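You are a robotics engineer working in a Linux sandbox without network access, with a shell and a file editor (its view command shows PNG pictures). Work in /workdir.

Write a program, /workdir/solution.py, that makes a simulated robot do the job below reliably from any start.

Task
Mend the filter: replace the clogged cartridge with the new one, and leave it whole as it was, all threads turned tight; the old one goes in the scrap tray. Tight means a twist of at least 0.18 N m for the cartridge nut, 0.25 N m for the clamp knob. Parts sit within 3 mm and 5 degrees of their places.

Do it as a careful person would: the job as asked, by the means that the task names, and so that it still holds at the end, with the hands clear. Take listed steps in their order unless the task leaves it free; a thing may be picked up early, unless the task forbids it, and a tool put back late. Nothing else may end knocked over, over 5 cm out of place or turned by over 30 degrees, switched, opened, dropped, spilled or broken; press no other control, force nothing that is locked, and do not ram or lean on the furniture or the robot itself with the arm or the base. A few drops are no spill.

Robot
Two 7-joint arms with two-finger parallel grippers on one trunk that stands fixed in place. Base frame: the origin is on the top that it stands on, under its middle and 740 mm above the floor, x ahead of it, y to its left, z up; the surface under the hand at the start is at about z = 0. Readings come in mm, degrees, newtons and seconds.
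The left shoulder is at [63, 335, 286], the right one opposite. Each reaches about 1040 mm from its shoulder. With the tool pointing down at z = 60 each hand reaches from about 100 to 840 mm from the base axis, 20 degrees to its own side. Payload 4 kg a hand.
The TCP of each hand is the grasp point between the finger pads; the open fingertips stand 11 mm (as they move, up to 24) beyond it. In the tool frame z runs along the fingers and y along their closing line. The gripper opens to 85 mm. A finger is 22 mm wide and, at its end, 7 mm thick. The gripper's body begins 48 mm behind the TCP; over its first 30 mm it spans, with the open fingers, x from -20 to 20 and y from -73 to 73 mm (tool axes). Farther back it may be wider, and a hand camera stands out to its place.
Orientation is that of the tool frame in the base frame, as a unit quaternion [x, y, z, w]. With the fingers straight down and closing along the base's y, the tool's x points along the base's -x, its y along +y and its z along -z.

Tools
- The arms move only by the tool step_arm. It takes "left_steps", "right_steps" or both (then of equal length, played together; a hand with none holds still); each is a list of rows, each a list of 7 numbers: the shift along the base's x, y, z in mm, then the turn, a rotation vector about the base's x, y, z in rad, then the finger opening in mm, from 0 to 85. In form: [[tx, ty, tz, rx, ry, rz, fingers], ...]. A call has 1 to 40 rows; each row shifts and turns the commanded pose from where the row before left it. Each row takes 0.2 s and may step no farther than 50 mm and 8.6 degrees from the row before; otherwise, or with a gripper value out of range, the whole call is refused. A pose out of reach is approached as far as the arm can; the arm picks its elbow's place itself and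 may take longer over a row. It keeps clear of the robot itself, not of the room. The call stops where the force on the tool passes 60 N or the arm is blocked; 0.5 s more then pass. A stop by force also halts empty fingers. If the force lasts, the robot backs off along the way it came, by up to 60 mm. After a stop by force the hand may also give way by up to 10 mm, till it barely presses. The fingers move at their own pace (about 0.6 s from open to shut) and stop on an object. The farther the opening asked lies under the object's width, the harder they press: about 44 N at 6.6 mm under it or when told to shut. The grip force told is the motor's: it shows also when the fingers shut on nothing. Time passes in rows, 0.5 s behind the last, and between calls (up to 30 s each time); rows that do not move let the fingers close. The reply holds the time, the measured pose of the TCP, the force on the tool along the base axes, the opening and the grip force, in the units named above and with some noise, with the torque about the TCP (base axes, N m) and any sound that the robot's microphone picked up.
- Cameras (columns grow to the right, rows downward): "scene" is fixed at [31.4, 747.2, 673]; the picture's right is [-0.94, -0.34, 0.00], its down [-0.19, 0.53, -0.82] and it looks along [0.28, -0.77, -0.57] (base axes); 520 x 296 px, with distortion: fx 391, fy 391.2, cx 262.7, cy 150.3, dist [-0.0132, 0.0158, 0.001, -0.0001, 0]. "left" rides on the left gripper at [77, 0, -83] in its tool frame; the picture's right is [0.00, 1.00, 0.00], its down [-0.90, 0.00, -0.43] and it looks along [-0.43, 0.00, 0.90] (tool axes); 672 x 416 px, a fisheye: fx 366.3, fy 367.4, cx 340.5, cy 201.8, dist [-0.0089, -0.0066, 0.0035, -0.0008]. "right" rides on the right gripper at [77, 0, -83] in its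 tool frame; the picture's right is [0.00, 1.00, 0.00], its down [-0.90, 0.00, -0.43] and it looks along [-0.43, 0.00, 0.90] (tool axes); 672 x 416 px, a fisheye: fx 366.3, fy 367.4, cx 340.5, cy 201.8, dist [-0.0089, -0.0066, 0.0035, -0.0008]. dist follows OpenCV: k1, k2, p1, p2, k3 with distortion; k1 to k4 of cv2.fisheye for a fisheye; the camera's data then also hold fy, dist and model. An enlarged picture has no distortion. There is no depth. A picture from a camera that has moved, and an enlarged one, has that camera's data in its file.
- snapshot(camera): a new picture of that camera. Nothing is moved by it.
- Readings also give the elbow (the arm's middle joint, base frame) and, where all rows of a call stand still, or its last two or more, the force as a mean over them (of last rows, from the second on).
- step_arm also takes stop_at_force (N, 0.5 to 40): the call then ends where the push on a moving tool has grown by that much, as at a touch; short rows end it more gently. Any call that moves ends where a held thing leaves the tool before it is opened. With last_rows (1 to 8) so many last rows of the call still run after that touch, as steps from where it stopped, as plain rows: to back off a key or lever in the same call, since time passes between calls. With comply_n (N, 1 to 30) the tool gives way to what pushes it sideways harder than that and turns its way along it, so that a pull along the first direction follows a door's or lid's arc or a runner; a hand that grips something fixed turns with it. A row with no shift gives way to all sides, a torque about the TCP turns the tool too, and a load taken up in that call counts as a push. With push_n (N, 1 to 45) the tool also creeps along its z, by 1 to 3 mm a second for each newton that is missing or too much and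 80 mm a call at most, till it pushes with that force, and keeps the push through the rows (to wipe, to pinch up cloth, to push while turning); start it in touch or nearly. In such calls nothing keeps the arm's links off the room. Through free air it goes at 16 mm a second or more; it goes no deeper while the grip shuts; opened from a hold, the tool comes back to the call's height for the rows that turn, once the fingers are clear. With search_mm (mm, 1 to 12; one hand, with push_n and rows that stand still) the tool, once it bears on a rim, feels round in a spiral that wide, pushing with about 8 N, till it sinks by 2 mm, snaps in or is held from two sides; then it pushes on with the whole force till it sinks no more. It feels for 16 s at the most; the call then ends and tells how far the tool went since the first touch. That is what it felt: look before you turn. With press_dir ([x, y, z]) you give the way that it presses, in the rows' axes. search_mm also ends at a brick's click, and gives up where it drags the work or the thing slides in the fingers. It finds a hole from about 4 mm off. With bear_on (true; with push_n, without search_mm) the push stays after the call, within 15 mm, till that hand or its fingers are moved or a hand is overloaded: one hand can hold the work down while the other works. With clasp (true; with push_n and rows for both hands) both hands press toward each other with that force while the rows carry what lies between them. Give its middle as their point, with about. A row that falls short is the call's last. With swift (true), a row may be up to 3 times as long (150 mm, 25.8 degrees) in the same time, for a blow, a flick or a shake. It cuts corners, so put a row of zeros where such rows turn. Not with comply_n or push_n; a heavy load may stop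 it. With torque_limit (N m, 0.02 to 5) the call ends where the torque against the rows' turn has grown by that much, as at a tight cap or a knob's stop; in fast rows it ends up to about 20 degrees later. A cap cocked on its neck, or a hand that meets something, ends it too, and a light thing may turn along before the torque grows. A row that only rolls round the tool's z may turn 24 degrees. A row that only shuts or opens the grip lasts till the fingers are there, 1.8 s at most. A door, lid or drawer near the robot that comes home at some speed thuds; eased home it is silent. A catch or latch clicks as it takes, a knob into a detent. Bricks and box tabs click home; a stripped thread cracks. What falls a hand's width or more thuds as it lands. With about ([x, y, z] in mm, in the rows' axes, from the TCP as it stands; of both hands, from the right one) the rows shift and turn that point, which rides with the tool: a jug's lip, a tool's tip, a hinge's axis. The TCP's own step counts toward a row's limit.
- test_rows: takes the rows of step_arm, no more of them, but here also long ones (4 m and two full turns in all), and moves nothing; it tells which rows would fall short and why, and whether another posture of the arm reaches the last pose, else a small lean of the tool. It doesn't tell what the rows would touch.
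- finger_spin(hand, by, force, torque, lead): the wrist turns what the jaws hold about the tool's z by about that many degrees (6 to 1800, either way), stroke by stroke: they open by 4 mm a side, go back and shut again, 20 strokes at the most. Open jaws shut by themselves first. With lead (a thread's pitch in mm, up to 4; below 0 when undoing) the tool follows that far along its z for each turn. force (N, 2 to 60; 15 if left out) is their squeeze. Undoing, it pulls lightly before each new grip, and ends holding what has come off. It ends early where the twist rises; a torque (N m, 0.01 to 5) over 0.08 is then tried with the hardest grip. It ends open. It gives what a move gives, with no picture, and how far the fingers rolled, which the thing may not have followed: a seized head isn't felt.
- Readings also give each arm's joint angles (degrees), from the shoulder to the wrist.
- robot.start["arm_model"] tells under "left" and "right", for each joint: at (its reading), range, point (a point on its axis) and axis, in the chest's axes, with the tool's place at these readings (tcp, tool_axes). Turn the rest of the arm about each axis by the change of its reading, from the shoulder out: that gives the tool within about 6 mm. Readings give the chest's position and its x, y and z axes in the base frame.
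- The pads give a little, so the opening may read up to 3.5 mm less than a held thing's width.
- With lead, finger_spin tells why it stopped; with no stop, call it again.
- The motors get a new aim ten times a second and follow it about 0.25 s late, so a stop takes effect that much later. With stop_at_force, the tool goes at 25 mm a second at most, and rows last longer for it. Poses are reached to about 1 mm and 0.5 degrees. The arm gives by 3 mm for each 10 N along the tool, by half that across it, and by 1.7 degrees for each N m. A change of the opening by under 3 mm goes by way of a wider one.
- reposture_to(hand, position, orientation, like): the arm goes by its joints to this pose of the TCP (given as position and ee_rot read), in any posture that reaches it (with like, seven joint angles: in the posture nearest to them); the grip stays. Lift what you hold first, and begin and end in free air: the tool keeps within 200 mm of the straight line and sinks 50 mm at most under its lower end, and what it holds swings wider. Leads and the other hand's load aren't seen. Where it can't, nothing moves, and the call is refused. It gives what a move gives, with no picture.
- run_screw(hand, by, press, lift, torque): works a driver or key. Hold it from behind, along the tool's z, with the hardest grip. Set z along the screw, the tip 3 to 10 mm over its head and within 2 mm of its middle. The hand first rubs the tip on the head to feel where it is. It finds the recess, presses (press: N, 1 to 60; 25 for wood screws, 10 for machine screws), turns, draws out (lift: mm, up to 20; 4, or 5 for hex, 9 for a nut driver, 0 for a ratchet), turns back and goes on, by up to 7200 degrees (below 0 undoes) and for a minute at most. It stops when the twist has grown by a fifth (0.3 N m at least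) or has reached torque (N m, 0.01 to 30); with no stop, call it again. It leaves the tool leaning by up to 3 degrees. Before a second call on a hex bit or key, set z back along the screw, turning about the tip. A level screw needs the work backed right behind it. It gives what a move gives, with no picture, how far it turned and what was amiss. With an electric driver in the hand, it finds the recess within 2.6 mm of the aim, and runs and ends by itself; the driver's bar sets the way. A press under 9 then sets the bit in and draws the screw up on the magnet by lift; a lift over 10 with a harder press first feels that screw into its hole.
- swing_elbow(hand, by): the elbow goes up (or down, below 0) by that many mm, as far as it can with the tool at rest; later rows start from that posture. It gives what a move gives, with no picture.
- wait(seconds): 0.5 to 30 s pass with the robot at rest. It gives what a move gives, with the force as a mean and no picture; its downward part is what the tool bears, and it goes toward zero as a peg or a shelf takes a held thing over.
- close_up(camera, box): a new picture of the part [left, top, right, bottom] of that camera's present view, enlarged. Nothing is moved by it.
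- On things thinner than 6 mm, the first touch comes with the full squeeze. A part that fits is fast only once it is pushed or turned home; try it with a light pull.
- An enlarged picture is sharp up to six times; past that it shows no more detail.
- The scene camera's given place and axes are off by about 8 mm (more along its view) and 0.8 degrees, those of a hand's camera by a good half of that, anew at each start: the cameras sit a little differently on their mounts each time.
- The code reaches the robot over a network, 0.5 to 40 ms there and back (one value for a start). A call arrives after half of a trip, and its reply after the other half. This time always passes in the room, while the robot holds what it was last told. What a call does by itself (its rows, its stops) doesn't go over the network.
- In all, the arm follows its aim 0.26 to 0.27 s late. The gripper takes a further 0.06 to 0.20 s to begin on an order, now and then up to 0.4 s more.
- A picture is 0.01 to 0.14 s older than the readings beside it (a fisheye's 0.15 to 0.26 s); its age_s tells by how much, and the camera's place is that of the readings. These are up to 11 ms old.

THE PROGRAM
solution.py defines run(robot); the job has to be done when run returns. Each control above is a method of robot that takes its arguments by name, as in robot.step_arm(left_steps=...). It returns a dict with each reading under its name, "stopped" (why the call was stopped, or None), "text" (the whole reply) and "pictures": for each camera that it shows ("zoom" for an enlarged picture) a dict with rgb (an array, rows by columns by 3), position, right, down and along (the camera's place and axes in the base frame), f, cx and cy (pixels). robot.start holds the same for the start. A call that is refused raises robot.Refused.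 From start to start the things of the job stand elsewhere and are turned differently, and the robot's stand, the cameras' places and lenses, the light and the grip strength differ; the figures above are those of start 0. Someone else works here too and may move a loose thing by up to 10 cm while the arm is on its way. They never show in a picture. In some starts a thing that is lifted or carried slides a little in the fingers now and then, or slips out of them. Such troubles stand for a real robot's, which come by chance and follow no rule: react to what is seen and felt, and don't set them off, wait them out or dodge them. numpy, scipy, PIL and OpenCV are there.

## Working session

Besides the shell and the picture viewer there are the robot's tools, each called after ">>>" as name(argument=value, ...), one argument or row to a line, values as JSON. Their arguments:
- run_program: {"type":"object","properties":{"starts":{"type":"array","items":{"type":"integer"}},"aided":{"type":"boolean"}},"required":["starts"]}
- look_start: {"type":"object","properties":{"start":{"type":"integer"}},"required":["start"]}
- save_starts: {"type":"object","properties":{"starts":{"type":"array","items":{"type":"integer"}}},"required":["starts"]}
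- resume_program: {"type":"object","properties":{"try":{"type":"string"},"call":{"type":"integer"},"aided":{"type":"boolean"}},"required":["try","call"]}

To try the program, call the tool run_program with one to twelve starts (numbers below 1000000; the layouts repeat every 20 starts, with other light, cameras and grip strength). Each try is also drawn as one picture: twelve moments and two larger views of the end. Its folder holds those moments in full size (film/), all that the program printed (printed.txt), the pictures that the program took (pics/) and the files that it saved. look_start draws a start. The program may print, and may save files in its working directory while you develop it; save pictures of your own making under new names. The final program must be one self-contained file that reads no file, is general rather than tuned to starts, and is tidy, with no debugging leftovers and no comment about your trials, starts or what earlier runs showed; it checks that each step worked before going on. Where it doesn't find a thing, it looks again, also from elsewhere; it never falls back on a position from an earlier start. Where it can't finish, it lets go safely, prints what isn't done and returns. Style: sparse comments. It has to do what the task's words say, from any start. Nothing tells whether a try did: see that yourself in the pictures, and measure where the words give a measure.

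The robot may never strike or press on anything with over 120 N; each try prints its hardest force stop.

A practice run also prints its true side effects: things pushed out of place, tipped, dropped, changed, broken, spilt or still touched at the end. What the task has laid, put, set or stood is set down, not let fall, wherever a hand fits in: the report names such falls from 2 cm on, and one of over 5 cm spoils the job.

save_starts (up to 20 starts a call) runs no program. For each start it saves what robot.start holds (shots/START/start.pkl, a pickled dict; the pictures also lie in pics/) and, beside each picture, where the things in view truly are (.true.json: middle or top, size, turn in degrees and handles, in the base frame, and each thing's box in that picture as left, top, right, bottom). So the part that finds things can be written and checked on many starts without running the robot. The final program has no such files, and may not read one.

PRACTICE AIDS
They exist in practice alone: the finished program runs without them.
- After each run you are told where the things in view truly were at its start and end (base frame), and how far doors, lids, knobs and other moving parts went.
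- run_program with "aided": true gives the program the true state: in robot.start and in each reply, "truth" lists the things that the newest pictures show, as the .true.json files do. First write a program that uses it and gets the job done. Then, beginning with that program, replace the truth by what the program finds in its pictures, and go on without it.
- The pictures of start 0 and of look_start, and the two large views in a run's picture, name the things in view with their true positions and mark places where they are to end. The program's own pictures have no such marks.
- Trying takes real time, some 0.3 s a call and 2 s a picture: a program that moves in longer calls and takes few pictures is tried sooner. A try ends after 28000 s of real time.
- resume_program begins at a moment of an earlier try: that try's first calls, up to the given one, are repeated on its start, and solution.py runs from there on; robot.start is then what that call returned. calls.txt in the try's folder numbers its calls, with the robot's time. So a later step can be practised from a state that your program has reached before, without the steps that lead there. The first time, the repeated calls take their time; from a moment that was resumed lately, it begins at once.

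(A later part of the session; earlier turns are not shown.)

>>> run_program(
  starts=[1,2,3,5,7,8,9,11,12,16,17,19],
  aided=true,
)

```text
start 1: the program ran to its end; ended at 19 s after 22 calls; force stops 0; side effects: none; picture: runs/010_start1/film.png
truly, at the start (base frame, mm): new cartridge middle [334.0, 97.0, 28.0], turned 59.0 degrees; filter cover middle [285.0, 200.0, 85.0], turned -90.0 degrees; cartridge nut middle [285.0, 200.0, 98.0], turned -90.0 degrees; clamp knob middle [285.0, 200.0, 147.0], turned -90.0 degrees; clogged cartridge middle [285.0, 200.0, 62.0], turned -90.0 degrees; scrap top [228.0, -160.0, 4.0], turned -66.0 degrees; leaflet middle [633.0, 74.0, 133.0], turned -82.0 degrees; scrap tray middle [228.0, -160.0, 20.0], turned -66.0 degrees
truly, at the end (base frame, mm): new cartridge middle [334.0, 97.0, 28.0], turned 59.0 degrees; filter cover middle [285.0, 200.0, 85.0], turned -90.0 degrees; cartridge nut middle [285.0, 200.0, 98.0], turned -90.0 degrees; clamp knob middle [285.0, 200.0, 147.0], turned -90.0 degrees; clogged cartridge middle [285.0, 200.0, 62.0], turned -90.0 degrees; scrap top [228.0, -160.0, 4.0], turned -66.0 degrees; leaflet middle [633.0, 74.0, 133.0], turned -82.0 degrees; scrap tray middle [228.0, -160.0, 20.0], turned -66.0 degrees
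1 step_a l 1.8 p [299.5, 579.6, 427.8] yaw -29.9 F [0.7, 0.0, -0.7] T [0.0, 0.01, 0.04] w 85.2 gf 0.0 j7 -102.7 ['left roll: [280.0, -70.0]']
2 step_a r 3.0 p [267.9, -31.2, 415.5] yaw 0.1 F [0.2, -0.3, 0.9] T [0.06, 0.01, -0.03] w 85.5 gf 0.0 j7 133.5 ['right roll: [330.0, -50.0]']
4 step_a r 4.7 p [270.9, 150.7, 369.2] yaw 0.0 F [0.4, 0.6, 0.8] T [-0.01, -0.01, -0.01] w 85.5 gf 0.0 j7 117.2 ['right roll: [310.0, -60.0]']
6 step_a r 5.9 p [285.2, 201.8, 288.1] yaw 0.0 F [0.8, -0.6, 0.9] T [-0.01, 0.03, -0.01] w 85.5 gf 0.0 j7 113.5 ['right roll: [320.0, -70.0]']
8 step_a r 7.1 p [284.6, 199.7, 184.6] yaw 0.1 F [-0.5, -0.2, 0.1] T [-0.01, 0.0, -0.01] w 85.5 gf 0.1 j7 112.9 ['right roll: [320.0, -90.0]']
10 test_rows right hand would fall short: row 9 (row 9: joint 7 at its end (1 is at the shoulder); short by 1.0 mm and 14.0 degrees; another posture of the arm reaches the last pose)

11 test_rows right hand would fall short: row 24, 25 (row 24: joint 7 at its end (1 is at the shoulder); short by 1.0 mm and 13.0 degrees; another posture of the arm reaches the last pose)

12 step_a r 10.1 p [284.0, 200.1, 184.7] yaw -90.2 F [-0.5, 0.4, 0.2] T [0.01, -0.04, 0.05] w 85.5 gf 0.1 j7 33.1 ['right roll: [230.0, -180.0]']
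14 step_a r 13.1 p [284.3, 201.3, 184.7] yaw 180.0 F [-0.7, -0.2, 0.1] T [-0.01, 0.0, 0.01] w 85.5 gf 0.0 j7 -46.8 ['right roll: [140.0, -270.0]']
16 step_a r 14.4 p [285.1, 199.9, 290.3] yaw -179.9 F [-0.1, -0.2, 0.4] T [0.01, -0.03, 0.01] w 85.5 gf 0.0 j7 -50.2 ['right roll: [140.0, -250.0]']
18 step_a r 17.4 p [284.8, 200.4, 289.7] yaw -89.8 F [-0.3, 0.3, -0.8] T [0.02, -0.01, -0.01] w 85.5 gf 0.0 j7 32.2 ['right roll: [230.0, -160.0]']
19 step_a r 18.7 p [336.2, 98.6, 249.2] yaw -90.0 F [0.1, 0.1, 0.6] T [0.01, 0.02, -0.01] w 85.5 gf 0.0 j7 44.1 ['right roll: [250.0, -190.0]']
21 test_rows every row is in reach
22 test_rows every row is in reach

start 2: the program ran to its end; ended at 19 s after 22 calls; force stops 0; side effects: none; picture: runs/010_start2/film.png
truly, at the start (base frame, mm): new cartridge middle [30.0, 162.0, 28.0], turned 155.0 degrees; filter cover middle [235.0, 150.0, 85.0], turned -90.0 degrees; cartridge nut middle [235.0, 150.0, 98.0], turned -90.0 degrees; clamp knob middle [235.0, 150.0, 147.0], turned -90.0 degrees; clogged cartridge middle [235.0, 150.0, 62.0], turned -90.0 degrees; scrap top [361.0, -148.0, 4.0], turned -95.0 degrees; leaflet middle [503.0, 176.0, 133.0], turned -100.0 degrees; scrap tray middle [361.0, -148.0, 20.0], turned -95.0 degrees
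truly, at the end (base frame, mm): new cartridge middle [30.0, 162.0, 28.0], turned 155.0 degrees; filter cover middle [235.0, 150.0, 85.0], turned -90.0 degrees; cartridge nut middle [235.0, 150.0, 98.0], turned -90.0 degrees; clamp knob middle [235.0, 150.0, 147.0], turned -90.0 degrees; clogged cartridge middle [235.0, 150.0, 62.0], turned -90.0 degrees; scrap top [361.0, -148.0, 4.0], turned -95.0 degrees
1 step_a l 1.6 p [300.2, 579.7, 430.1] yaw -30.0 F [-0.1, -0.6, 0.0] T [-0.04, -0.02, -0.01] w 85.1 gf 0.1 j7 -98.2 ['left roll: [270.0, -120.0]']
2 step_a r 3.2 p [269.3, -30.1, 414.3] yaw 0.0 F [0.0, -0.9, -0.3] T [0.08, 0.02, 0.01] w 85.5 gf 0.1 j7 130.6 ['right roll: [330.0, -50.0]']
4 step_a r 4.9 p [273.3, 149.7, 369.2] yaw -0.1 F [-0.3, 0.1, -0.3] T [0.03, 0.01, -0.01] w 85.5 gf 0.0 j7 114.5 ['right roll: [310.0, -70.0]']
6 step_a r 6.1 p [236.0, 150.7, 291.5] yaw -0.1 F [-0.1, 0.0, -0.9] T [-0.01, 0.04, 0.01] w 85.5 gf 0.0 j7 106.1 ['right roll: [320.0, -100.0]']
8 step_a r 7.3 p [235.3, 149.9, 184.8] yaw -0.1 F [-0.3, -0.7, -1.0] T [0.0, 0.01, 0.02] w 85.5 gf 0.1 j7 105.4 ['right roll: [320.0, -110.0]']
10 test_rows every row is in reach

11 test_rows right hand would fall short: row 23, 24, 25 (row 23: the arm would meet the robot's body; short by 0.0 mm and 5.0 degrees; another posture of the arm reaches the last pose)

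12 step_a r 10.3 p [235.0, 150.4, 185.3] yaw -90.3 F [0.1, 0.1, -0.1] T [0.05, -0.01, 0.01] w 85.5 gf 0.0 j7 26.2 ['right roll: [230.0, -200.0]']
14 step_a r 13.3 p [234.6, 150.3, 184.8] yaw 179.9 F [-0.1, -0.4, -0.7] T [-0.03, 0.0, -0.01] w 85.5 gf 0.0 j7 -51.6 ['right roll: [140.0, -290.0]']
16 step_a r 14.7 p [234.5, 150.6, 290.2] yaw 180.0 F [-0.1, -0.2, -1.0] T [0.01, 0.0, -0.01] w 85.5 gf 0.1 j7 -55.5 ['right roll: [140.0, -290.0]']
18 step_a r 17.7 p [235.5, 150.0, 289.9] yaw -90.0 F [-0.5, -1.0, 0.4] T [-0.01, -0.01, 0.01] w 85.5 gf 0.1 j7 26.7 ['right roll: [230.0, -200.0]']
19 step_a r 19.4 p [29.7, 162.6, 249.8] yaw -90.2 F [0.5, 0.4, 0.0] T [0.03, 0.01, -0.01] w 85.5 gf 0.1 j7 2.3 ['right roll: [180.0, -230.0]']
21 test_rows every row is in reach
22 test_rows every row is in reach

start 3: the program ran to its end; ended at 20 s after 22 calls; force stops 0; side effects: none; picture: runs/010_start3/film.png
truly, at the start (base frame, mm): new cartridge middle [320.0, 45.0, 28.0], turned -79.0 degrees; filter cover middle [285.0, 200.0, 85.0], turned -90.0 degrees; cartridge nut middle [285.0, 200.0, 98.0], turned -90.0 degrees; clamp knob middle [285.0, 200.0, 147.0], turned -90.0 degrees; clogged cartridge middle [285.0, 200.0, 62.0], turned -90.0 degrees; scrap top [277.0, -139.0, 4.0], turned -88.0 degrees; leaflet middle [548.0, 60.0, 133.0], turned -81.0 degrees; scrap tray middle [277.0, -139.0, 20.0], turned -88.0 degrees
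truly, at the end (base frame, mm): new cartridge middle [320.0, 45.0, 28.0], turned -79.0 degrees; filter cover middle [285.0, 200.0, 85.0], turned -90.0 degrees; cartridge nut middle [285.0, 200.0, 98.0], turned -90.0 degrees; clamp knob middle [285.0, 200.0, 147.0], turned -90.0 degrees; clogged cartridge middle [285.0, 200.0, 62.0], turned -90.0 degrees; scrap top [277.0, -139.0, 4.0], turned -88.0 degrees; leaflet middle [548.0, 60.0, 133.0], turned -81.0 degrees; scrap tray middle [277.0, -139.0, 20.0], turned -88.0 degrees
1 step_a l 3.0 p [319.0, 505.1, 411.2] yaw -23.3 F [0.1, 0.2, 0.0] T [0.01, 0.02, 0.02] w 84.8 gf 0.1 j7 175.3 ['left hand out of reach, approached as far as the arm can: row 7 (row 7: joint 6, 7 at its end (1 is at the shoulder); short by 34.0 mm and 3.0 degrees)', 'left roll: [0.0, -360.0]']
2 step_a r 4.6 p [268.2, -30.3, 415.4] yaw 0.0 F [-0.7, 0.5, 0.5] T [0.05, -0.02, 0.04] w 85.2 gf 0.0 j7 127.3 ['right roll: [320.0, -50.0]']
4 step_a r 6.3 p [272.1, 149.6, 369.6] yaw -0.1 F [-0.6, -0.3, -0.3] T [0.03, -0.04, 0.01] w 85.2 gf 0.0 j7 111.2 ['right roll: [310.0, -70.0]']
6 step_a r 7.4 p [285.5, 200.1, 289.7] yaw -0.1 F [0.0, -0.4, 0.6] T [0.02, 0.02, -0.01] w 85.2 gf 0.1 j7 106.3 ['right roll: [310.0, -80.0]']
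8 step_a r 8.6 p [284.7, 201.0, 184.5] yaw -0.1 F [0.2, -0.1, 1.3] T [-0.03, 0.01, 0.0] w 85.2 gf 0.1 j7 104.1 ['right roll: [320.0, -90.0]']
10 test_rows right hand would fall short: row 9 (row 9: joint 7 at its end (1 is at the shoulder); short by 0.0 mm and 14.0 degrees; another posture of the arm reaches the last pose)

11 test_rows right hand would fall short: row 24, 25 (row 24: joint 7 at its end (1 is at the shoulder); short by 0.0 mm and 13.0 degrees; another posture of the arm reaches the last pose)

12 step_a r 11.7 p [284.6, 200.0, 184.5] yaw -90.1 F [-0.5, 0.6, 0.0] T [0.02, 0.0, 0.0] w 85.2 gf 0.1 j7 24.9 ['right roll: [230.0, -180.0]']
14 step_a r 14.7 p [283.9, 200.2, 184.3] yaw 179.8 F [0.4, 0.3, 0.0] T [0.0, -0.04, -0.01] w 85.2 gf 0.1 j7 -54.8 ['right roll: [140.0, -270.0]']
16 step_a r 15.8 p [285.1, 200.8, 289.7] yaw 179.9 F [-0.9, 0.2, -0.4] T [0.01, 0.01, 0.04] w 85.2 gf 0.1 j7 -57.3 ['right roll: [130.0, -260.0]']
18 step_a r 18.8 p [284.7, 200.2, 289.8] yaw -90.2 F [0.6, 0.1, -0.4] T [0.02, -0.01, 0.01] w 85.2 gf 0.0 j7 25.3 ['right roll: [220.0, -170.0]']
19 step_a r 20.3 p [320.9, 43.7, 250.0] yaw -90.3 F [0.6, 0.2, -0.2] T [-0.01, -0.03, -0.01] w 85.2 gf 0.1 j7 37.7 ['right roll: [270.0, -200.0]']
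21 test_rows every row is in reach
22 test_rows every row is in reach

start 5: the program ran to its end; ended at 16 s after 22 calls; force stops 0; side effects: none; picture: runs/010_start5/film.png
truly, at the start (base frame, mm): new cartridge middle [226.0, 83.0, 28.0], turned -81.0 degrees; filter cover middle [135.0, 200.0, 85.0], turned -90.0 degrees; cartridge nut middle [135.0, 200.0, 98.0], turned -90.0 degrees; clamp knob middle [135.0, 200.0, 147.0], turned -90.0 degrees; clogged cartridge middle [135.0, 200.0, 62.0], turned -90.0 degrees; scrap top [104.0, -152.0, 4.0], turned -105.0 degrees; leaflet middle [462.0, 90.0, 133.0], turned -97.0 degrees; scrap tray middle [104.0, -152.0, 20.0], turned -105.0 degrees
truly, at the end (base frame, mm): new cartridge middle [226.0, 83.0, 28.0], turned -81.0 degrees; filter cover middle [135.0, 200.0, 85.0], turned -90.0 degrees; cartridge nut middle [135.0, 200.0, 98.0], turned -90.0 degrees; clamp knob middle [135.0, 200.0, 147.0], turned -90.0 degrees; clogged cartridge middle [135.0, 200.0, 62.0], turned -90.0 degrees; scrap top [104.0, -152.0, 4.0], turned -105.0 degrees; leaflet middle [462.0, 90.0, 133.0], turned -97.0 degrees; scrap tray middle [104.0, -152.0, 20.0], turned -105.0 degrees
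1 step_a l 2.2 p [299.7, 580.6, 430.3] yaw -30.0 F [-0.6, 0.6, -0.2] T [0.02, 0.01, -0.03] w 85.2 gf 0.1 j7 -105.4 ['left roll: [280.0, -70.0]']
2 step_a r 3.5 p [270.9, -29.4, 414.4] yaw 0.0 F [-0.4, 0.4, 0.1] T [0.01, 0.03, -0.04] w 85.3 gf 0.1 j7 133.8 ['right roll: [330.0, -40.0]']
4 step_a r 5.2 p [272.3, 149.5, 370.6] yaw -0.1 F [0.3, 0.0, 0.3] T [-0.04, -0.01, -0.01] w 85.3 gf 0.1 j7 117.4 ['right roll: [310.0, -60.0]']
6 step_a r 6.6 p [136.1, 198.7, 289.5] yaw -0.1 F [0.3, -0.3, -0.2] T [0.0, -0.02, 0.02] w 85.3 gf 0.0 j7 97.9 ['right roll: [300.0, -90.0]']
8 step_a r 7.8 p [135.4, 201.0, 183.7] yaw -0.1 F [-0.1, -0.1, 0.1] T [-0.03, -0.03, -0.03] w 85.3 gf 0.2 j7 98.2 ['right roll: [30.0, -120.0]']
10 test_rows every row is in reach

11 test_rows right hand would fall short: row 5, 6, 7, 8, 9, 10, 11, 12, 13, 14, 15, 16 (row 5: the arm would meet the other arm; short by 0.0 mm and 18.0 degrees; another posture of the arm reaches the last pose)

12 step_a r 9.5 p [134.7, 200.1, 184.6] yaw -39.5 F [0.2, 0.5, -0.3] T [0.0, 0.01, 0.0] w 85.3 gf 0.1 j7 62.8 ['right hand out of reach, approached as far as the arm can: row 6 (row 6: the arm would meet the other arm; short by 0.0 mm and 6.0 degrees)', 'right roll: [0.0, -160.0]']
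14 step_a r 10.3 p [134.9, 200.1, 184.7] yaw -39.4 F [-0.5, -0.4, -0.7] T [0.02, -0.01, 0.04] w 85.3 gf 0.0 j7 62.9 ['right hand out of reach, approached as far as the arm can: row 1 (row 1: the arm would meet the other arm; short by 0.0 mm and 7.0 degrees)', 'right roll: [0.0, -160.0]']
16 step_a r 11.5 p [135.0, 199.7, 289.7] yaw -39.4 F [0.7, 0.0, -1.1] T [-0.01, -0.02, -0.01] w 85.3 gf 0.1 j7 62.3 ['right roll: [260.0, -130.0]']
18 step_a r 14.4 p [134.5, 199.8, 289.8] yaw 50.7 F [0.2, -0.4, -0.7] T [-0.01, -0.06, 0.01] w 85.3 gf 0.1 j7 144.8 ['right roll: [350.0, -40.0]']
19 step_a r 15.8 p [225.1, 82.6, 250.8] yaw 50.6 F [0.5, -0.1, -0.2] T [-0.01, 0.0, -0.01] w 85.3 gf 0.0 j7 158.6 ['right roll: [360.0, -20.0]']
21 test_rows right hand would fall short: row 7, 8, 9, 10, 11, 12, 13 (row 7: joint 6, 7 at its end (1 is at the shoulder); short by 1.0 mm and 12.0 degrees; another posture of the arm reaches the last pose)
22 test_rows every row is in reach

start 7: the program ran to its end; ended at 23 s after 22 calls; force stops 0; side effects: none; picture: runs/010_start7/film.png
truly, at the start (base frame, mm): new cartridge middle [280.0, 67.0, 28.0], turned 162.0 degrees; filter cover middle [285.0, 250.0, 85.0], turned -90.0 degrees; cartridge nut middle [285.0, 250.0, 98.0], turned -90.0 degrees; clamp knob middle [285.0, 250.0, 147.0], turned -90.0 degrees; clogged cartridge middle [285.0, 250.0, 62.0], turned -90.0 degrees; scrap top [363.0, -80.0, 4.0], turned -64.0 degrees; leaflet middle [594.0, 339.0, 133.0], turned -104.0 degrees; scrap tray middle [363.0, -80.0, 20.0], turned -64.0 degrees
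truly, at the end (base frame, mm): new cartridge middle [280.0, 67.0, 28.0], turned 162.0 degrees; filter cover middle [285.0, 250.0, 85.0], turned -90.0 degrees; cartridge nut middle [285.0, 250.0, 98.0], turned -90.0 degrees; clamp knob middle [285.0, 250.0, 147.0], turned -90.0 degrees; clogged cartridge middle [285.0, 250.0, 62.0], turned -90.0 degrees; scrap top [363.0, -80.0, 4.0], turned -64.0 degrees; scrap tray middle [363.0, -80.0, 20.0], turned -64.0 degrees; leaflet middle [594.0, 339.0, 133.0], turned -104.0 degrees
1 step_a l 1.8 p [299.5, 581.2, 429.7] yaw -30.0 F [0.1, 0.2, -0.1] T [-0.02, -0.01, -0.01] w 85.0 gf 0.0 j7 -99.6 ['left roll: [270.0, -70.0]']
2 step_a r 3.5 p [270.1, -30.7, 415.3] yaw 0.1 F [-0.1, 1.1, -0.3] T [-0.02, -0.02, 0.0] w 85.1 gf 0.1 j7 129.9 ['right roll: [330.0, -50.0]']
4 step_a r 5.9 p [273.0, 150.7, 370.9] yaw 0.0 F [-0.3, -1.4, 0.5] T [0.02, 0.0, 0.0] w 85.1 gf 0.1 j7 113.4 ['right roll: [310.0, -70.0]']
6 step_a r 7.2 p [284.4, 248.9, 290.5] yaw 0.1 F [0.2, -0.3, -0.3] T [-0.02, -0.01, 0.0] w 85.1 gf 0.0 j7 108.1 ['right roll: [300.0, -70.0]']
8 step_a r 9.2 p [284.4, 250.7, 186.0] yaw 0.1 F [0.2, 0.0, -0.5] T [-0.03, -0.04, 0.01] w 85.1 gf 0.0 j7 107.4 ['right roll: [310.0, -80.0]']
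10 test_rows right hand would fall short: row 8, 9 (row 8: joint 7 at its end (1 is at the shoulder); short by 0.0 mm and 5.0 degrees; another posture of the arm reaches the last pose)

11 test_rows right hand would fall short: row 23, 24, 25 (row 23: joint 7 at its end (1 is at the shoulder); short by 0.0 mm and 8.0 degrees; another posture of the arm reaches the last pose)

12 step_a r 12.2 p [285.0, 250.0, 185.4] yaw -90.0 F [-0.4, -0.9, 0.2] T [0.03, 0.02, -0.03] w 85.1 gf 0.0 j7 25.6 ['right roll: [220.0, -170.0]']
14 step_a r 15.2 p [284.9, 250.5, 185.1] yaw 180.0 F [-0.3, -0.6, 0.0] T [0.04, 0.03, -0.01] w 85.1 gf 0.1 j7 -56.7 ['right roll: [130.0, -260.0]']
16 step_a r 17.2 p [285.2, 249.8, 290.0] yaw -179.8 F [-0.3, 0.1, 0.0] T [0.01, 0.0, 0.0] w 85.1 gf 0.1 j7 -59.8 ['right roll: [120.0, -250.0]']
18 step_a r 20.2 p [285.2, 250.3, 289.3] yaw -90.0 F [-0.4, -0.3, 0.4] T [0.0, -0.02, -0.03] w 85.1 gf 0.0 j7 25.4 ['right roll: [210.0, -160.0]']
19 step_a r 22.5 p [280.2, 67.3, 249.3] yaw -90.2 F [0.6, 0.2, 0.2] T [-0.01, -0.03, 0.01] w 85.1 gf 0.1 j7 34.9 ['right roll: [260.0, -200.0]']
21 test_rows every row is in reach
22 test_rows every row is in reach

start 8: the program ran to its end; ended at 21 s after 22 calls; force stops 0; side effects: none; picture: runs/010_start8/film.png
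truly, at the start (base frame, mm): new cartridge middle [111.0, 44.0, 28.0], turned -10.0 degrees; filter cover middle [235.0, 150.0, 85.0], turned -90.0 degrees; cartridge nut middle [235.0, 150.0, 98.0], turned -90.0 degrees; clamp knob middle [235.0, 150.0, 147.0], turned -90.0 degrees; clogged cartridge middle [235.0, 150.0, 62.0], turned -90.0 degrees; scrap top [172.0, -142.0, 4.0], turned 168.0 degrees; leaflet middle [478.0, 171.0, 133.0], turned -72.0 degrees
truly, at the end (base frame, mm): new cartridge middle [111.0, 44.0, 28.0], turned -10.0 degrees; filter cover middle [235.0, 150.0, 85.0], turned -90.0 degrees; cartridge nut middle [235.0, 150.0, 98.0], turned -90.0 degrees; clamp knob middle [235.0, 150.0, 147.0], turned -90.0 degrees; clogged cartridge middle [235.0, 150.0, 62.0], turned -90.0 degrees; scrap top [172.0, -142.0, 4.0], turned 168.0 degrees; scrap tray middle [172.0, -142.0, 20.0], turned 168.0 degrees; leaflet middle [478.0, 171.0, 133.0], turned -72.0 degrees
1 step_a l 2.4 p [302.0, 492.7, 424.9] yaw -22.8 F [0.1, -0.2, 0.7] T [-0.01, 0.03, 0.01] w 85.1 gf 0.0 j7 175.3 ['left hand out of reach, approached as far as the arm can: row 7 (row 7: joint 6, 7 at its end (1 is at the shoulder); short by 7.0 mm and 1.0 degrees)', 'left roll: [0.0, -360.0]']
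2 step_a r 3.5 p [271.2, -29.6, 414.2] yaw -0.1 F [-0.7, 0.5, 0.6] T [0.0, -0.03, 0.02] w 85.3 gf 0.0 j7 133.0 ['right roll: [330.0, -50.0]']
4 step_a r 5.9 p [273.1, 148.7, 369.8] yaw -0.1 F [0.2, -0.8, 0.2] T [0.03, 0.04, 0.0] w 85.3 gf 0.0 j7 116.9 ['right roll: [310.0, -60.0]']
6 step_a r 7.8 p [234.1, 150.1, 290.1] yaw -0.1 F [0.7, 0.6, 0.5] T [0.04, 0.0, 0.02] w 85.3 gf 0.0 j7 108.7 ['right roll: [320.0, -110.0]']
8 step_a r 9.1 p [234.5, 150.0, 185.2] yaw -0.1 F [-0.3, -0.6, 0.2] T [-0.02, -0.01, -0.02] w 85.3 gf 0.2 j7 108.9 ['right roll: [300.0, -110.0]']
10 test_rows every row is in reach

11 test_rows right hand would fall short: row 23, 24, 25 (row 23: the arm would meet the robot's body; short by 0.0 mm and 7.0 degrees; another posture of the arm reaches the last pose)

12 step_a r 12.1 p [234.8, 150.7, 184.5] yaw -89.8 F [-0.6, -0.7, -0.7] T [0.01, 0.01, 0.02] w 85.3 gf 0.0 j7 30.8 ['right roll: [210.0, -200.0]']
14 step_a r 15.2 p [235.3, 150.4, 184.2] yaw 179.8 F [0.3, 0.0, 0.3] T [0.02, 0.0, -0.02] w 85.3 gf 0.0 j7 -47.8 ['right roll: [120.0, -290.0]']
16 step_a r 16.4 p [235.8, 150.4, 293.0] yaw -179.9 F [-0.1, 0.0, 0.7] T [0.01, -0.01, 0.0] w 85.3 gf 0.1 j7 -51.7 ['right roll: [150.0, -250.0]']
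18 step_a r 19.4 p [235.0, 150.2, 290.3] yaw -90.2 F [0.1, 0.3, -0.2] T [-0.02, 0.05, 0.01] w 85.3 gf 0.0 j7 29.7 ['right roll: [230.0, -160.0]']
19 step_a r 20.8 p [110.8, 43.8, 249.2] yaw -90.2 F [0.8, -0.9, 0.4] T [0.02, -0.03, 0.05] w 85.3 gf 0.1 j7 13.4 ['right roll: [230.0, -170.0]']
21 test_rows every row is in reach
22 test_rows every row is in reach

start 9: the program ran to its end; ended at 15 s after 22 calls; force stops 0; side effects: none; picture: runs/010_start9/film.png
truly, at the start (base frame, mm): new cartridge middle [231.0, 91.0, 28.0], turned 87.0 degrees; filter cover middle [185.0, 250.0, 85.0], turned -90.0 degrees; cartridge nut middle [185.0, 250.0, 98.0], turned -90.0 degrees; clamp knob middle [185.0, 250.0, 147.0], turned -90.0 degrees; clogged cartridge middle [185.0, 250.0, 62.0], turned -90.0 degrees; scrap top [153.0, -38.0, 4.0], turned -97.0 degrees; leaflet middle [463.0, 262.0, 133.0], turned -86.0 degrees; scrap tray middle [153.0, -38.0, 20.0], turned -97.0 degrees
truly, at the end (base frame, mm): new cartridge middle [231.0, 91.0, 28.0], turned 87.0 degrees; filter cover middle [185.0, 250.0, 85.0], turned -90.0 degrees; cartridge nut middle [185.0, 250.0, 98.0], turned -90.0 degrees; clamp knob middle [185.0, 250.0, 147.0], turned -90.0 degrees; clogged cartridge middle [185.0, 250.0, 62.0], turned -90.0 degrees; scrap top [153.0, -38.0, 4.0], turned -97.0 degrees; scrap tray middle [153.0, -38.0, 20.0], turned -97.0 degrees; leaflet middle [463.0, 262.0, 133.0], turned -86.0 degrees
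1 step_a l 1.4 p [300.2, 580.2, 430.7] yaw -30.3 F [-0.2, -0.2, 0.3] T [0.02, -0.04, 0.02] w 85.0 gf 0.2 j7 -105.4 ['left roll: [330.0, -70.0]']
2 step_a r 2.8 p [272.3, -29.4, 415.4] yaw 0.0 F [1.3, 0.1, 0.3] T [0.01, 0.07, 0.03] w 85.3 gf 0.1 j7 133.7 ['right roll: [330.0, -40.0]']
4 step_a r 4.4 p [271.4, 150.5, 371.6] yaw -0.0 F [0.3, -0.9, -0.4] T [-0.03, -0.04, 0.0] w 85.3 gf 0.1 j7 117.4 ['right roll: [310.0, -60.0]']
6 step_a r 5.8 p [184.5, 250.9, 290.1] yaw -0.2 F [-0.1, 0.5, -0.5] T [-0.02, -0.01, 0.0] w 85.3 gf 0.2 j7 101.8 ['right roll: [300.0, -80.0]']
8 step_a r 7.1 p [184.1, 250.0, 184.5] yaw -0.1 F [-0.2, -0.8, -0.5] T [-0.01, -0.02, 0.02] w 85.3 gf 0.1 j7 102.1 ['right roll: [0.0, -90.0]']
10 test_rows right hand would fall short: row 1, 2, 9 (row 1: the arm would meet the other arm; short by 49.0 mm and 0.0 degrees; another posture of the arm reaches the last pose)

11 test_rows right hand would fall short: row 1, 2, 3, 4, 5, 6, 7, 8, 9, 10, 11, 12, 13, 14, 15, 16, 17 (row 1: the arm would meet the other arm; short by 49.0 mm and 0.0 degrees; another posture of the arm reaches the last pose)

12 step_a r 8.2 p [184.7, 250.6, 184.8] yaw -6.5 F [0.4, 0.9, 0.1] T [0.05, -0.02, 0.01] w 85.3 gf 0.0 j7 96.4 ['right hand out of reach, approached as far as the arm can: row 2 (row 2: the arm would meet the other arm; short by 0.0 mm and 7.0 degrees)', 'right roll: [0.0, -100.0]']
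14 step_a r 9.0 p [184.7, 250.7, 184.8] yaw -6.4 F [-0.4, 0.1, -0.4] T [-0.02, -0.01, -0.01] w 85.3 gf 0.1 j7 96.5 ['right hand out of reach, approached as far as the arm can: row 1 (row 1: the arm would meet the other arm; short by 0.0 mm and 7.0 degrees)', 'right roll: [0.0, -100.0]']
16 step_a r 10.2 p [184.0, 250.6, 289.6] yaw -6.4 F [0.7, 0.1, -1.2] T [-0.02, 0.0, 0.01] w 85.3 gf 0.1 j7 96.6 ['right roll: [290.0, -90.0]']
18 step_a r 13.4 p [184.9, 250.6, 289.0] yaw 83.4 F [0.7, 0.6, -0.5] T [-0.06, 0.02, 0.02] w 85.3 gf 0.1 j7 175.4 ['right roll: [360.0, 0.0]']
19 step_a r 14.8 p [229.8, 92.0, 249.8] yaw 83.4 F [0.1, -0.1, 0.2] T [-0.02, 0.03, -0.02] w 85.3 gf 0.1 j7 169.1 ['right roll: [360.0, -40.0]']
21 test_rows right hand would fall short: row 5, 6, 7, 8, 9, 10, 11, 12, 13 (row 5: joint 7 at its end (1 is at the shoulder); short by 0.0 mm and 17.0 degrees; another posture of the arm reaches the last pose)
22 test_rows every row is in reach

start 11: the program ran to its end; ended at 22 s after 22 calls; force stops 0; side effects: none; picture: runs/010_start11/film.png
truly, at the start (base frame, mm): new cartridge middle [69.0, 167.0, 28.0], turned 173.0 degrees; filter cover middle [285.0, 200.0, 85.0], turned -90.0 degrees; cartridge nut middle [285.0, 200.0, 98.0], turned -90.0 degrees; clamp knob middle [285.0, 200.0, 147.0], turned -90.0 degrees; clogged cartridge middle [285.0, 200.0, 62.0], turned -90.0 degrees; scrap top [279.0, -161.0, 4.0], turned -105.0 degrees; leaflet middle [633.0, 209.0, 133.0], turned -82.0 degrees; scrap tray middle [279.0, -161.0, 20.0], turned -105.0 degrees
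truly, at the end (base frame, mm): new cartridge middle [69.0, 167.0, 28.0], turned 173.0 degrees; filter cover middle [285.0, 200.0, 85.0], turned -90.0 degrees; cartridge nut middle [285.0, 200.0, 98.0], turned -90.0 degrees; clamp knob middle [285.0, 200.0, 147.0], turned -90.0 degrees; clogged cartridge middle [285.0, 200.0, 62.0], turned -90.0 degrees; scrap top [279.0, -161.0, 4.0], turned -105.0 degrees
1 step_a l 1.5 p [299.6, 580.4, 429.8] yaw -30.1 F [-0.3, 0.4, -0.5] T [-0.02, 0.05, 0.01] w 85.0 gf 0.1 j7 -102.2 ['left roll: [280.0, -70.0]']
2 step_a r 3.2 p [270.5, -30.5, 413.9] yaw -0.2 F [0.2, 0.5, 0.1] T [0.0, -0.01, 0.0] w 85.2 gf 0.1 j7 131.9 ['right roll: [330.0, -50.0]']
4 step_a r 5.5 p [272.7, 149.8, 370.3] yaw 0.2 F [-0.6, -0.1, 1.0] T [-0.02, -0.01, 0.0] w 85.2 gf 0.0 j7 115.9 ['right roll: [310.0, -70.0]']
6 step_a r 6.8 p [284.1, 200.3, 291.2] yaw -0.1 F [-0.8, -0.8, -1.0] T [-0.03, -0.01, -0.02] w 85.2 gf 0.0 j7 111.8 ['right roll: [310.0, -70.0]']
8 step_a r 8.8 p [284.1, 201.6, 186.1] yaw -0.1 F [-1.5, 0.9, 0.7] T [-0.01, 0.01, 0.03] w 85.2 gf 0.0 j7 110.8 ['right roll: [320.0, -90.0]']
10 test_rows right hand would fall short: row 9 (row 9: joint 7 at its end (1 is at the shoulder); short by 1.0 mm and 14.0 degrees; another posture of the arm reaches the last pose)

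11 test_rows right hand would fall short: row 24, 25 (row 24: joint 7 at its end (1 is at the shoulder); short by 1.0 mm and 13.0 degrees; another posture of the arm reaches the last pose)

12 step_a r 12.5 p [284.4, 200.2, 185.9] yaw -90.0 F [-0.2, 0.2, 0.0] T [0.02, -0.07, 0.01] w 85.2 gf 0.0 j7 31.6 ['right roll: [230.0, -180.0]']
14 step_a r 16.2 p [284.6, 199.9, 185.1] yaw -179.9 F [0.2, -0.8, -0.9] T [-0.01, -0.04, 0.01] w 85.2 gf 0.0 j7 -48.7 ['right roll: [140.0, -270.0]']
16 step_a r 17.5 p [286.9, 197.8, 289.0] yaw -179.9 F [0.4, -0.2, 0.2] T [-0.01, 0.02, -0.03] w 85.2 gf 0.1 j7 -51.6 ['right roll: [140.0, -250.0]']
18 step_a r 20.5 p [284.7, 200.1, 290.5] yaw -89.8 F [0.1, 0.0, 0.5] T [-0.01, 0.0, 0.04] w 85.2 gf 0.0 j7 31.1 ['right roll: [230.0, -160.0]']
19 step_a r 22.0 p [70.0, 167.1, 248.5] yaw -90.0 F [-0.4, 0.0, 0.0] T [-0.01, -0.01, -0.01] w 85.2 gf 0.2 j7 9.4 ['right roll: [170.0, -220.0]']
21 test_rows every row is in reach
22 test_rows every row is in reach

start 12: the program ran to its end; ended at 28 s after 22 calls; force stops 0; side effects: none; picture: runs/010_start12/film.png
truly, at the start (base frame, mm): new cartridge middle [352.0, -135.0, 28.0], turned 134.0 degrees; filter cover middle [285.0, 50.0, 85.0], turned -90.0 degrees; cartridge nut middle [285.0, 50.0, 98.0], turned -90.0 degrees; clamp knob middle [285.0, 50.0, 147.0], turned -90.0 degrees; clogged cartridge middle [285.0, 50.0, 62.0], turned -90.0 degrees; scrap top [345.0, -273.0, 4.0], turned -91.0 degrees; leaflet middle [576.0, 14.0, 133.0], turned -80.0 degrees; scrap tray middle [345.0, -273.0, 20.0], turned -91.0 degrees
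truly, at the end (base frame, mm): new cartridge middle [352.0, -135.0, 28.0], turned 134.0 degrees; filter cover middle [285.0, 50.0, 85.0], turned -90.0 degrees; cartridge nut middle [285.0, 50.0, 98.0], turned -90.0 degrees; clamp knob middle [285.0, 50.0, 147.0], turned -90.0 degrees; clogged cartridge middle [285.0, 50.0, 62.0], turned -90.0 degrees; scrap top [345.0, -273.0, 4.0], turned -91.0 degrees; scrap tray middle [345.0, -273.0, 20.0], turned -91.0 degrees; leaflet middle [576.0, 14.0, 133.0], turned -80.0 degrees
1 step_a l 4.7 p [326.6, 488.7, 421.0] yaw -24.7 F [-0.1, 0.4, -0.5] T [0.0, 0.0, 0.03] w 85.1 gf 0.2 j7 175.4 ['left hand out of reach, approached as far as the arm can: row 10 (row 10: joint 6, 7 at its end (1 is at the shoulder); short by 5.0 mm and 0.0 degrees)', 'left roll: [0.0, -360.0]']
2 step_a r 10.5 p [268.5, -29.4, 414.9] yaw -0.0 F [-0.5, -0.2, 0.3] T [0.01, 0.03, 0.0] w 85.4 gf 0.0 j7 128.9 ['right roll: [320.0, -50.0]']
4 step_a r 12.8 p [273.9, 149.7, 370.1] yaw -0.1 F [0.0, -0.5, 0.0] T [0.01, -0.01, 0.0] w 85.4 gf 0.0 j7 113.0 ['right roll: [310.0, -70.0]']
6 step_a r 14.1 p [285.2, 47.9, 290.5] yaw 0.0 F [0.3, -0.4, -0.1] T [0.02, 0.0, 0.01] w 85.4 gf 0.0 j7 115.6 ['right roll: [350.0, -110.0]']
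8 step_a r 15.2 p [285.3, 49.1, 183.9] yaw -0.0 F [0.0, -0.1, -0.2] T [0.02, -0.02, 0.01] w 85.4 gf 0.0 j7 113.9 ['right roll: [350.0, -110.0]']
10 test_rows every row is in reach

11 test_rows right hand would fall short: row 25 (row 25: the arm would meet the robot's body; short by 0.0 mm and 4.0 degrees; another posture of the arm reaches the last pose)

12 step_a r 19.0 p [284.3, 49.7, 184.7] yaw -89.8 F [0.5, 0.4, 0.5] T [-0.02, -0.01, 0.0] w 85.4 gf 0.2 j7 33.9 ['right roll: [260.0, -200.0]']
14 step_a r 22.0 p [284.7, 49.2, 184.4] yaw -180.0 F [0.0, -0.1, -0.6] T [0.01, 0.01, -0.01] w 85.4 gf 0.1 j7 -45.4 ['right roll: [170.0, -290.0]']
16 step_a r 23.1 p [284.6, 49.1, 289.9] yaw -179.8 F [0.2, -0.1, -0.2] T [-0.02, -0.01, -0.01] w 85.4 gf 0.0 j7 -48.6 ['right roll: [170.0, -240.0]']
18 step_a r 26.1 p [284.6, 49.4, 289.8] yaw -90.0 F [0.0, 0.1, 0.3] T [-0.03, -0.03, 0.01] w 85.4 gf 0.0 j7 34.5 ['right roll: [260.0, -150.0]']
19 step_a r 28.4 p [351.2, -134.9, 249.6] yaw -90.1 F [-0.8, -0.5, 0.3] T [0.01, -0.03, 0.02] w 85.4 gf 0.1 j7 60.1 ['right roll: [310.0, -120.0]']
21 test_rows every row is in reach
22 test_rows every row is in reach

start 16: the program ran to its end; ended at 20 s after 22 calls; force stops 0; side effects: none; picture: runs/010_start16/film.png
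truly, at the start (base frame, mm): new cartridge middle [96.0, 60.0, 28.0], turned -16.0 degrees; filter cover middle [185.0, 200.0, 85.0], turned -90.0 degrees; cartridge nut middle [185.0, 200.0, 98.0], turned -90.0 degrees; clamp knob middle [185.0, 200.0, 147.0], turned -90.0 degrees; clogged cartridge middle [185.0, 200.0, 62.0], turned -90.0 degrees; scrap top [235.0, -167.0, 4.0], turned -87.0 degrees; leaflet middle [548.0, 123.0, 133.0], turned -85.0 degrees
truly, at the end (base frame, mm): new cartridge middle [96.0, 60.0, 28.0], turned -16.0 degrees; filter cover middle [185.0, 200.0, 85.0], turned -90.0 degrees; cartridge nut middle [185.0, 200.0, 98.0], turned -90.0 degrees; clamp knob middle [185.0, 200.0, 147.0], turned -90.0 degrees; clogged cartridge middle [185.0, 200.0, 62.0], turned -90.0 degrees; scrap top [235.0, -167.0, 4.0], turned -87.0 degrees; scrap tray middle [235.0, -167.0, 20.0], turned -87.0 degrees
1 step_a l 1.7 p [300.2, 578.8, 430.2] yaw -30.0 F [0.5, -0.2, 0.4] T [0.02, 0.0, 0.01] w 85.0 gf 0.1 j7 -102.8 ['left roll: [280.0, -70.0]']
2 step_a r 3.4 p [267.9, -29.1, 416.2] yaw -0.1 F [0.4, -0.3, -0.7] T [0.03, 0.02, 0.0] w 85.2 gf 0.0 j7 130.9 ['right roll: [330.0, -50.0]']
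4 step_a r 5.3 p [270.7, 149.7, 371.8] yaw 0.1 F [-0.3, -0.6, -0.2] T [0.0, -0.01, 0.01] w 85.2 gf 0.1 j7 115.1 ['right roll: [310.0, -70.0]']
6 step_a r 6.5 p [186.0, 200.4, 290.4] yaw -0.1 F [1.1, -0.7, 0.5] T [-0.03, 0.05, -0.01] w 85.2 gf 0.1 j7 100.8 ['right roll: [300.0, -90.0]']
8 step_a r 7.7 p [185.1, 201.0, 184.4] yaw -0.0 F [0.4, 0.5, -0.3] T [0.04, -0.02, 0.0] w 85.2 gf 0.0 j7 99.6 ['right roll: [280.0, -110.0]']
10 test_rows every row is in reach

11 test_rows right hand would fall short: row 22, 23, 24, 25 (row 22: the arm would meet the robot's body; short by 0.0 mm and 5.0 degrees; another posture of the arm reaches the last pose)

12 step_a r 10.8 p [185.1, 200.0, 185.0] yaw -90.1 F [0.0, 0.0, 0.0] T [-0.01, 0.0, -0.02] w 85.2 gf 0.0 j7 21.1 ['right roll: [190.0, -200.0]']
14 step_a r 13.8 p [185.1, 200.2, 184.6] yaw 179.8 F [0.0, 0.3, -0.7] T [0.01, 0.01, 0.02] w 85.2 gf 0.1 j7 -57.6 ['right roll: [100.0, -290.0]']
16 step_a r 15.0 p [186.7, 201.7, 290.2] yaw 179.9 F [-0.2, 0.0, -0.1] T [0.02, 0.0, 0.01] w 85.2 gf 0.2 j7 -61.5 ['right roll: [130.0, -260.0]']
18 step_a r 18.0 p [185.0, 199.5, 290.7] yaw -89.8 F [0.4, -0.1, 0.6] T [0.05, 0.0, 0.01] w 85.2 gf 0.1 j7 20.8 ['right roll: [210.0, -170.0]']
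19 step_a r 20.1 p [96.2, 60.5, 252.4] yaw -90.2 F [0.4, -0.2, -0.5] T [-0.02, -0.01, -0.01] w 85.2 gf 0.1 j7 10.8 ['right roll: [230.0, -170.0]']
21 test_rows every row is in reach
22 test_rows every row is in reach

start 17: the program ran to its end; ended at 20 s after 22 calls; force stops 0; side effects: none; picture: runs/010_start17/film.png
truly, at the start (base frame, mm): new cartridge middle [380.0, 36.0, 28.0], turned 79.0 degrees; filter cover middle [285.0, 200.0, 85.0], turned -90.0 degrees; cartridge nut middle [285.0, 200.0, 98.0], turned -90.0 degrees; clamp knob middle [285.0, 200.0, 147.0], turned -90.0 degrees; clogged cartridge middle [285.0, 200.0, 62.0], turned -90.0 degrees; scrap top [206.0, -146.0, 4.0], turned -103.0 degrees; scrap tray middle [206.0, -146.0, 20.0], turned -103.0 degrees; leaflet middle [609.0, 208.0, 133.0], turned -91.0 degrees
truly, at the end (base frame, mm): new cartridge middle [380.0, 36.0, 28.0], turned 79.0 degrees; filter cover middle [285.0, 200.0, 85.0], turned -90.0 degrees; cartridge nut middle [285.0, 200.0, 98.0], turned -90.0 degrees; clamp knob middle [285.0, 200.0, 147.0], turned -90.0 degrees; clogged cartridge middle [285.0, 200.0, 62.0], turned -90.0 degrees; scrap top [206.0, -146.0, 4.0], turned -103.0 degrees; leaflet middle [609.0, 208.0, 133.0], turned -91.0 degrees; scrap tray middle [206.0, -146.0, 20.0], turned -103.0 degrees
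1 step_a l 2.1 p [316.7, 502.2, 418.8] yaw -22.1 F [-0.1, 0.4, -0.3] T [-0.01, 0.0, 0.0] w 85.3 gf 0.2 j7 175.3 ['left hand out of reach, approached as far as the arm can: row 7 (row 7: joint 6, 7 at its end (1 is at the shoulder); short by 41.0 mm and 4.0 degrees)', 'left roll: [0.0, -360.0]']
2 step_a r 3.3 p [271.6, -31.5, 415.4] yaw 0.2 F [-0.2, 1.0, 0.1] T [0.0, 0.03, -0.01] w 85.3 gf 0.1 j7 128.3 ['right roll: [320.0, -50.0]']
4 step_a r 5.0 p [273.0, 150.4, 368.4] yaw 0.1 F [0.7, -0.3, -0.5] T [-0.04, 0.05, -0.03] w 85.3 gf 0.1 j7 111.4 ['right roll: [310.0, -70.0]']
6 step_a r 6.3 p [281.6, 199.3, 290.0] yaw 0.1 F [-0.2, -0.1, -0.3] T [0.02, -0.04, -0.01] w 85.3 gf 0.1 j7 106.8 ['right roll: [310.0, -80.0]']
8 step_a r 7.5 p [283.7, 198.4, 183.7] yaw 0.1 F [-0.3, -0.5, 0.1] T [0.05, 0.0, 0.0] w 85.3 gf 0.0 j7 105.0 ['right roll: [320.0, -90.0]']
10 test_rows right hand would fall short: row 9 (row 9: joint 7 at its end (1 is at the shoulder); short by 1.0 mm and 14.0 degrees; another posture of the arm reaches the last pose)

11 test_rows right hand would fall short: row 24, 25 (row 24: joint 7 at its end (1 is at the shoulder); short by 1.0 mm and 12.0 degrees; another posture of the arm reaches the last pose)

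12 step_a r 10.5 p [285.3, 199.4, 184.7] yaw -90.2 F [-0.4, -0.4, -0.7] T [0.0, -0.03, 0.0] w 85.3 gf 0.1 j7 25.5 ['right roll: [230.0, -180.0]']
14 step_a r 13.5 p [284.4, 199.6, 185.6] yaw 179.9 F [-0.8, -0.2, 1.1] T [0.01, 0.05, -0.03] w 85.3 gf 0.1 j7 -54.5 ['right roll: [140.0, -270.0]']
16 step_a r 14.7 p [284.5, 200.4, 289.5] yaw -179.9 F [0.4, 0.6, -0.3] T [-0.03, 0.01, 0.0] w 85.3 gf 0.0 j7 -56.4 ['right roll: [130.0, -260.0]']
18 step_a r 17.7 p [285.4, 199.5, 290.4] yaw -89.8 F [0.0, 0.8, 0.0] T [0.01, 0.0, 0.0] w 85.3 gf 0.0 j7 26.5 ['right roll: [220.0, -170.0]']
19 step_a r 19.4 p [378.8, 36.6, 249.4] yaw -90.0 F [0.4, 0.4, -0.2] T [0.06, 0.02, 0.0] w 85.3 gf 0.1 j7 45.4 ['right roll: [270.0, -180.0]']
21 test_rows every row is in reach
22 test_rows every row is in reach

start 19: the program ran to its end; ended at 21 s after 22 calls; force stops 0; side effects: none; picture: runs/010_start19/film.png
truly, at the start (base frame, mm): new cartridge middle [98.0, 67.0, 28.0], turned 24.0 degrees; filter cover middle [285.0, 200.0, 85.0], turned -90.0 degrees; cartridge nut middle [285.0, 200.0, 98.0], turned -90.0 degrees; clamp knob middle [285.0, 200.0, 147.0], turned -90.0 degrees; clogged cartridge middle [285.0, 200.0, 62.0], turned -90.0 degrees; scrap top [329.0, -58.0, 4.0], turned -61.0 degrees; scrap tray middle [329.0, -58.0, 20.0], turned -61.0 degrees; leaflet middle [593.0, 256.0, 133.0], turned -80.0 degrees
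truly, at the end (base frame, mm): new cartridge middle [98.0, 67.0, 28.0], turned 24.0 degrees; filter cover middle [285.0, 200.0, 85.0], turned -90.0 degrees; cartridge nut middle [285.0, 200.0, 98.0], turned -90.0 degrees; clamp knob middle [285.0, 200.0, 147.0], turned -90.0 degrees; clogged cartridge middle [285.0, 200.0, 62.0], turned -90.0 degrees; scrap top [329.0, -58.0, 4.0], turned -61.0 degrees; scrap tray middle [329.0, -58.0, 20.0], turned -61.0 degrees
1 step_a l 1.6 p [300.3, 582.2, 429.8] yaw -30.1 F [0.5, 0.7, 0.3] T [-0.02, -0.02, -0.03] w 85.3 gf 0.0 j7 -107.0 ['left roll: [330.0, -70.0]']
2 step_a r 3.2 p [269.2, -29.7, 414.8] yaw -0.1 F [-0.2, -0.4, 0.0] T [-0.04, 0.02, -0.01] w 85.2 gf 0.0 j7 126.4 ['right roll: [320.0, -100.0]']
4 step_a r 5.6 p [272.8, 150.9, 369.9] yaw 0.2 F [0.6, 0.6, -0.3] T [0.01, 0.01, 0.01] w 85.2 gf 0.1 j7 110.9 ['right roll: [310.0, -70.0]']
6 step_a r 6.9 p [283.4, 200.3, 289.7] yaw 0.0 F [-0.3, -0.1, 0.2] T [0.0, -0.03, -0.02] w 85.2 gf 0.1 j7 105.6 ['right roll: [310.0, -80.0]']
8 step_a r 8.2 p [283.9, 199.7, 185.2] yaw 0.0 F [0.0, 0.1, 0.1] T [-0.02, -0.02, 0.0] w 85.2 gf 0.1 j7 103.4 ['right roll: [320.0, -90.0]']
10 test_rows right hand would fall short: row 9 (row 9: joint 7 at its end (1 is at the shoulder); short by 0.0 mm and 14.0 degrees; another posture of the arm reaches the last pose)

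11 test_rows right hand would fall short: row 24, 25 (row 24: joint 7 at its end (1 is at the shoulder); short by 0.0 mm and 13.0 degrees; another posture of the arm reaches the last pose)

12 step_a r 12.1 p [284.4, 199.7, 185.0] yaw -90.1 F [-0.1, -0.1, 0.5] T [-0.02, 0.0, 0.01] w 85.2 gf 0.1 j7 24.0 ['right roll: [230.0, -180.0]']
14 step_a r 15.1 p [284.2, 200.0, 184.9] yaw 179.7 F [1.0, 0.1, 0.0] T [0.01, 0.0, 0.02] w 85.2 gf 0.0 j7 -55.9 ['right roll: [140.0, -270.0]']
16 step_a r 16.3 p [283.9, 200.5, 289.8] yaw 179.8 F [0.2, -0.6, 0.0] T [-0.02, -0.02, 0.04] w 85.2 gf 0.1 j7 -58.3 ['right roll: [130.0, -260.0]']
18 step_a r 19.4 p [284.4, 199.6, 289.5] yaw -90.0 F [-0.3, -0.2, 0.2] T [0.01, -0.01, -0.04] w 85.2 gf 0.0 j7 25.3 ['right roll: [220.0, -170.0]']
19 step_a r 21.3 p [96.3, 65.2, 249.2] yaw -90.0 F [-0.2, 0.8, 0.1] T [-0.02, 0.0, 0.04] w 85.2 gf 0.1 j7 5.6 ['right roll: [220.0, -180.0]']
21 test_rows every row is in reach
22 test_rows every row is in reach
```

```bash
cd /workdir; ls runs runs/*_start5; cat runs/*_start5/printed.txt | cut -c1-500
```

```text
runs:
002_start0
003_start0
004_start0
005_start0
006_start0
007_start0
008_start0
009_start0
010_start1
010_start11
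010_start12
010_start16
010_start17
010_start19
010_start2
010_start3
010_start5
010_start7
010_start8
010_start9

runs/010_start5:
calls.txt
data.pkl
film
film.png
pics
printed.txt
solution.py
1 step_a l 2.2 p [299.7, 580.6, 430.3] yaw -30.0 F [-0.6, 0.6, -0.2] T [0.02, 0.01, -0.03] w 85.2 gf 0.1 j7 -105.4 ['left roll: [280.0, -70.0]']
2 step_a r 3.5 p [270.9, -29.4, 414.4] yaw 0.0 F [-0.4, 0.4, 0.1] T [0.01, 0.03, -0.04] w 85.3 gf 0.1 j7 133.8 ['right roll: [330.0, -40.0]']
4 step_a r 5.2 p [272.3, 149.5, 370.6] yaw -0.1 F [0.3, 0.0, 0.3] T [-0.04, -0.01, -0.01] w 85.3 gf 0.1 j7 117.4 ['right roll: [310.0, -60.0]']
6 step_a r 6.6 p [136.1, 198.7, 289.5] yaw -0.1 F [0.3, -0.3, -0.2] T [0.0, -0.02, 0.02] w 85.3 gf 0.0 j7 97.9 ['right roll: [300.0, -90.0]']
8 step_a r 7.8 p [135.4, 201.0, 183.7] yaw -0.1 F [-0.1, -0.1, 0.1] T [-0.03, -0.03, -0.03] w 85.3 gf 0.2 j7 98.2 ['right roll: [30.0, -120.0]']
10 test_rows every row is in reach

11 test_rows right hand would fall short: row 5, 6, 7, 8, 9, 10, 11, 12, 13, 14, 15, 16 (row 5: the arm would meet the other arm; short by 0.0 mm and 18.0 degrees; another posture of the arm reaches the last pose)

12 step_a r 9.5 p [134.7, 200.1, 184.6] yaw -39.5 F [0.2, 0.5, -0.3] T [0.0, 0.01, 0.0] w 85.3 gf 0.1 j7 62.8 ['right hand out of reach, approached as far as the arm can: row 6 (row 6: the arm would meet the other arm; short by 0.0 mm and 6.0 degrees)', 'right roll: [0.0, -160.0]']
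14 step_a r 10.3 p [134.9, 200.1, 184.7] yaw -39.4 F [-0.5, -0.4, -0.7] T [0.02, -0.01, 0.04] w 85.3 gf 0.0 j7 62.9 ['right hand out of reach, approached as far as the arm can: row 1 (row 1: the arm would meet the other arm; short by 0.0 mm and 7.0 degrees)', 'right roll: [0.0, -160.0]']
16 step_a r 11.5 p [135.0, 199.7, 289.7] yaw -39.4 F [0.7, 0.0, -1.1] T [-0.01, -0.02, -0.01] w 85.3 gf 0.1 j7 62.3 ['right roll: [260.0, -130.0]']
18 step_a r 14.4 p [134.5, 199.8, 289.8] yaw 50.7 F [0.2, -0.4, -0.7] T [-0.01, -0.06, 0.01] w 85.3 gf 0.1 j7 144.8 ['right roll: [350.0, -40.0]']
19 step_a r 15.8 p [225.1, 82.6, 250.8] yaw 50.6 F [0.5, -0.1, -0.2] T [-0.01, 0.0, -0.01] w 85.3 gf 0.0 j7 158.6 ['right roll: [360.0, -20.0]']
21 test_rows right hand would fall short: row 7, 8, 9, 10, 11, 12, 13 (row 7: joint 6, 7 at its end (1 is at the shoulder); short by 1.0 mm and 12.0 degrees; another posture of the arm reaches the last pose)
22 test_rows every row is in reach
```

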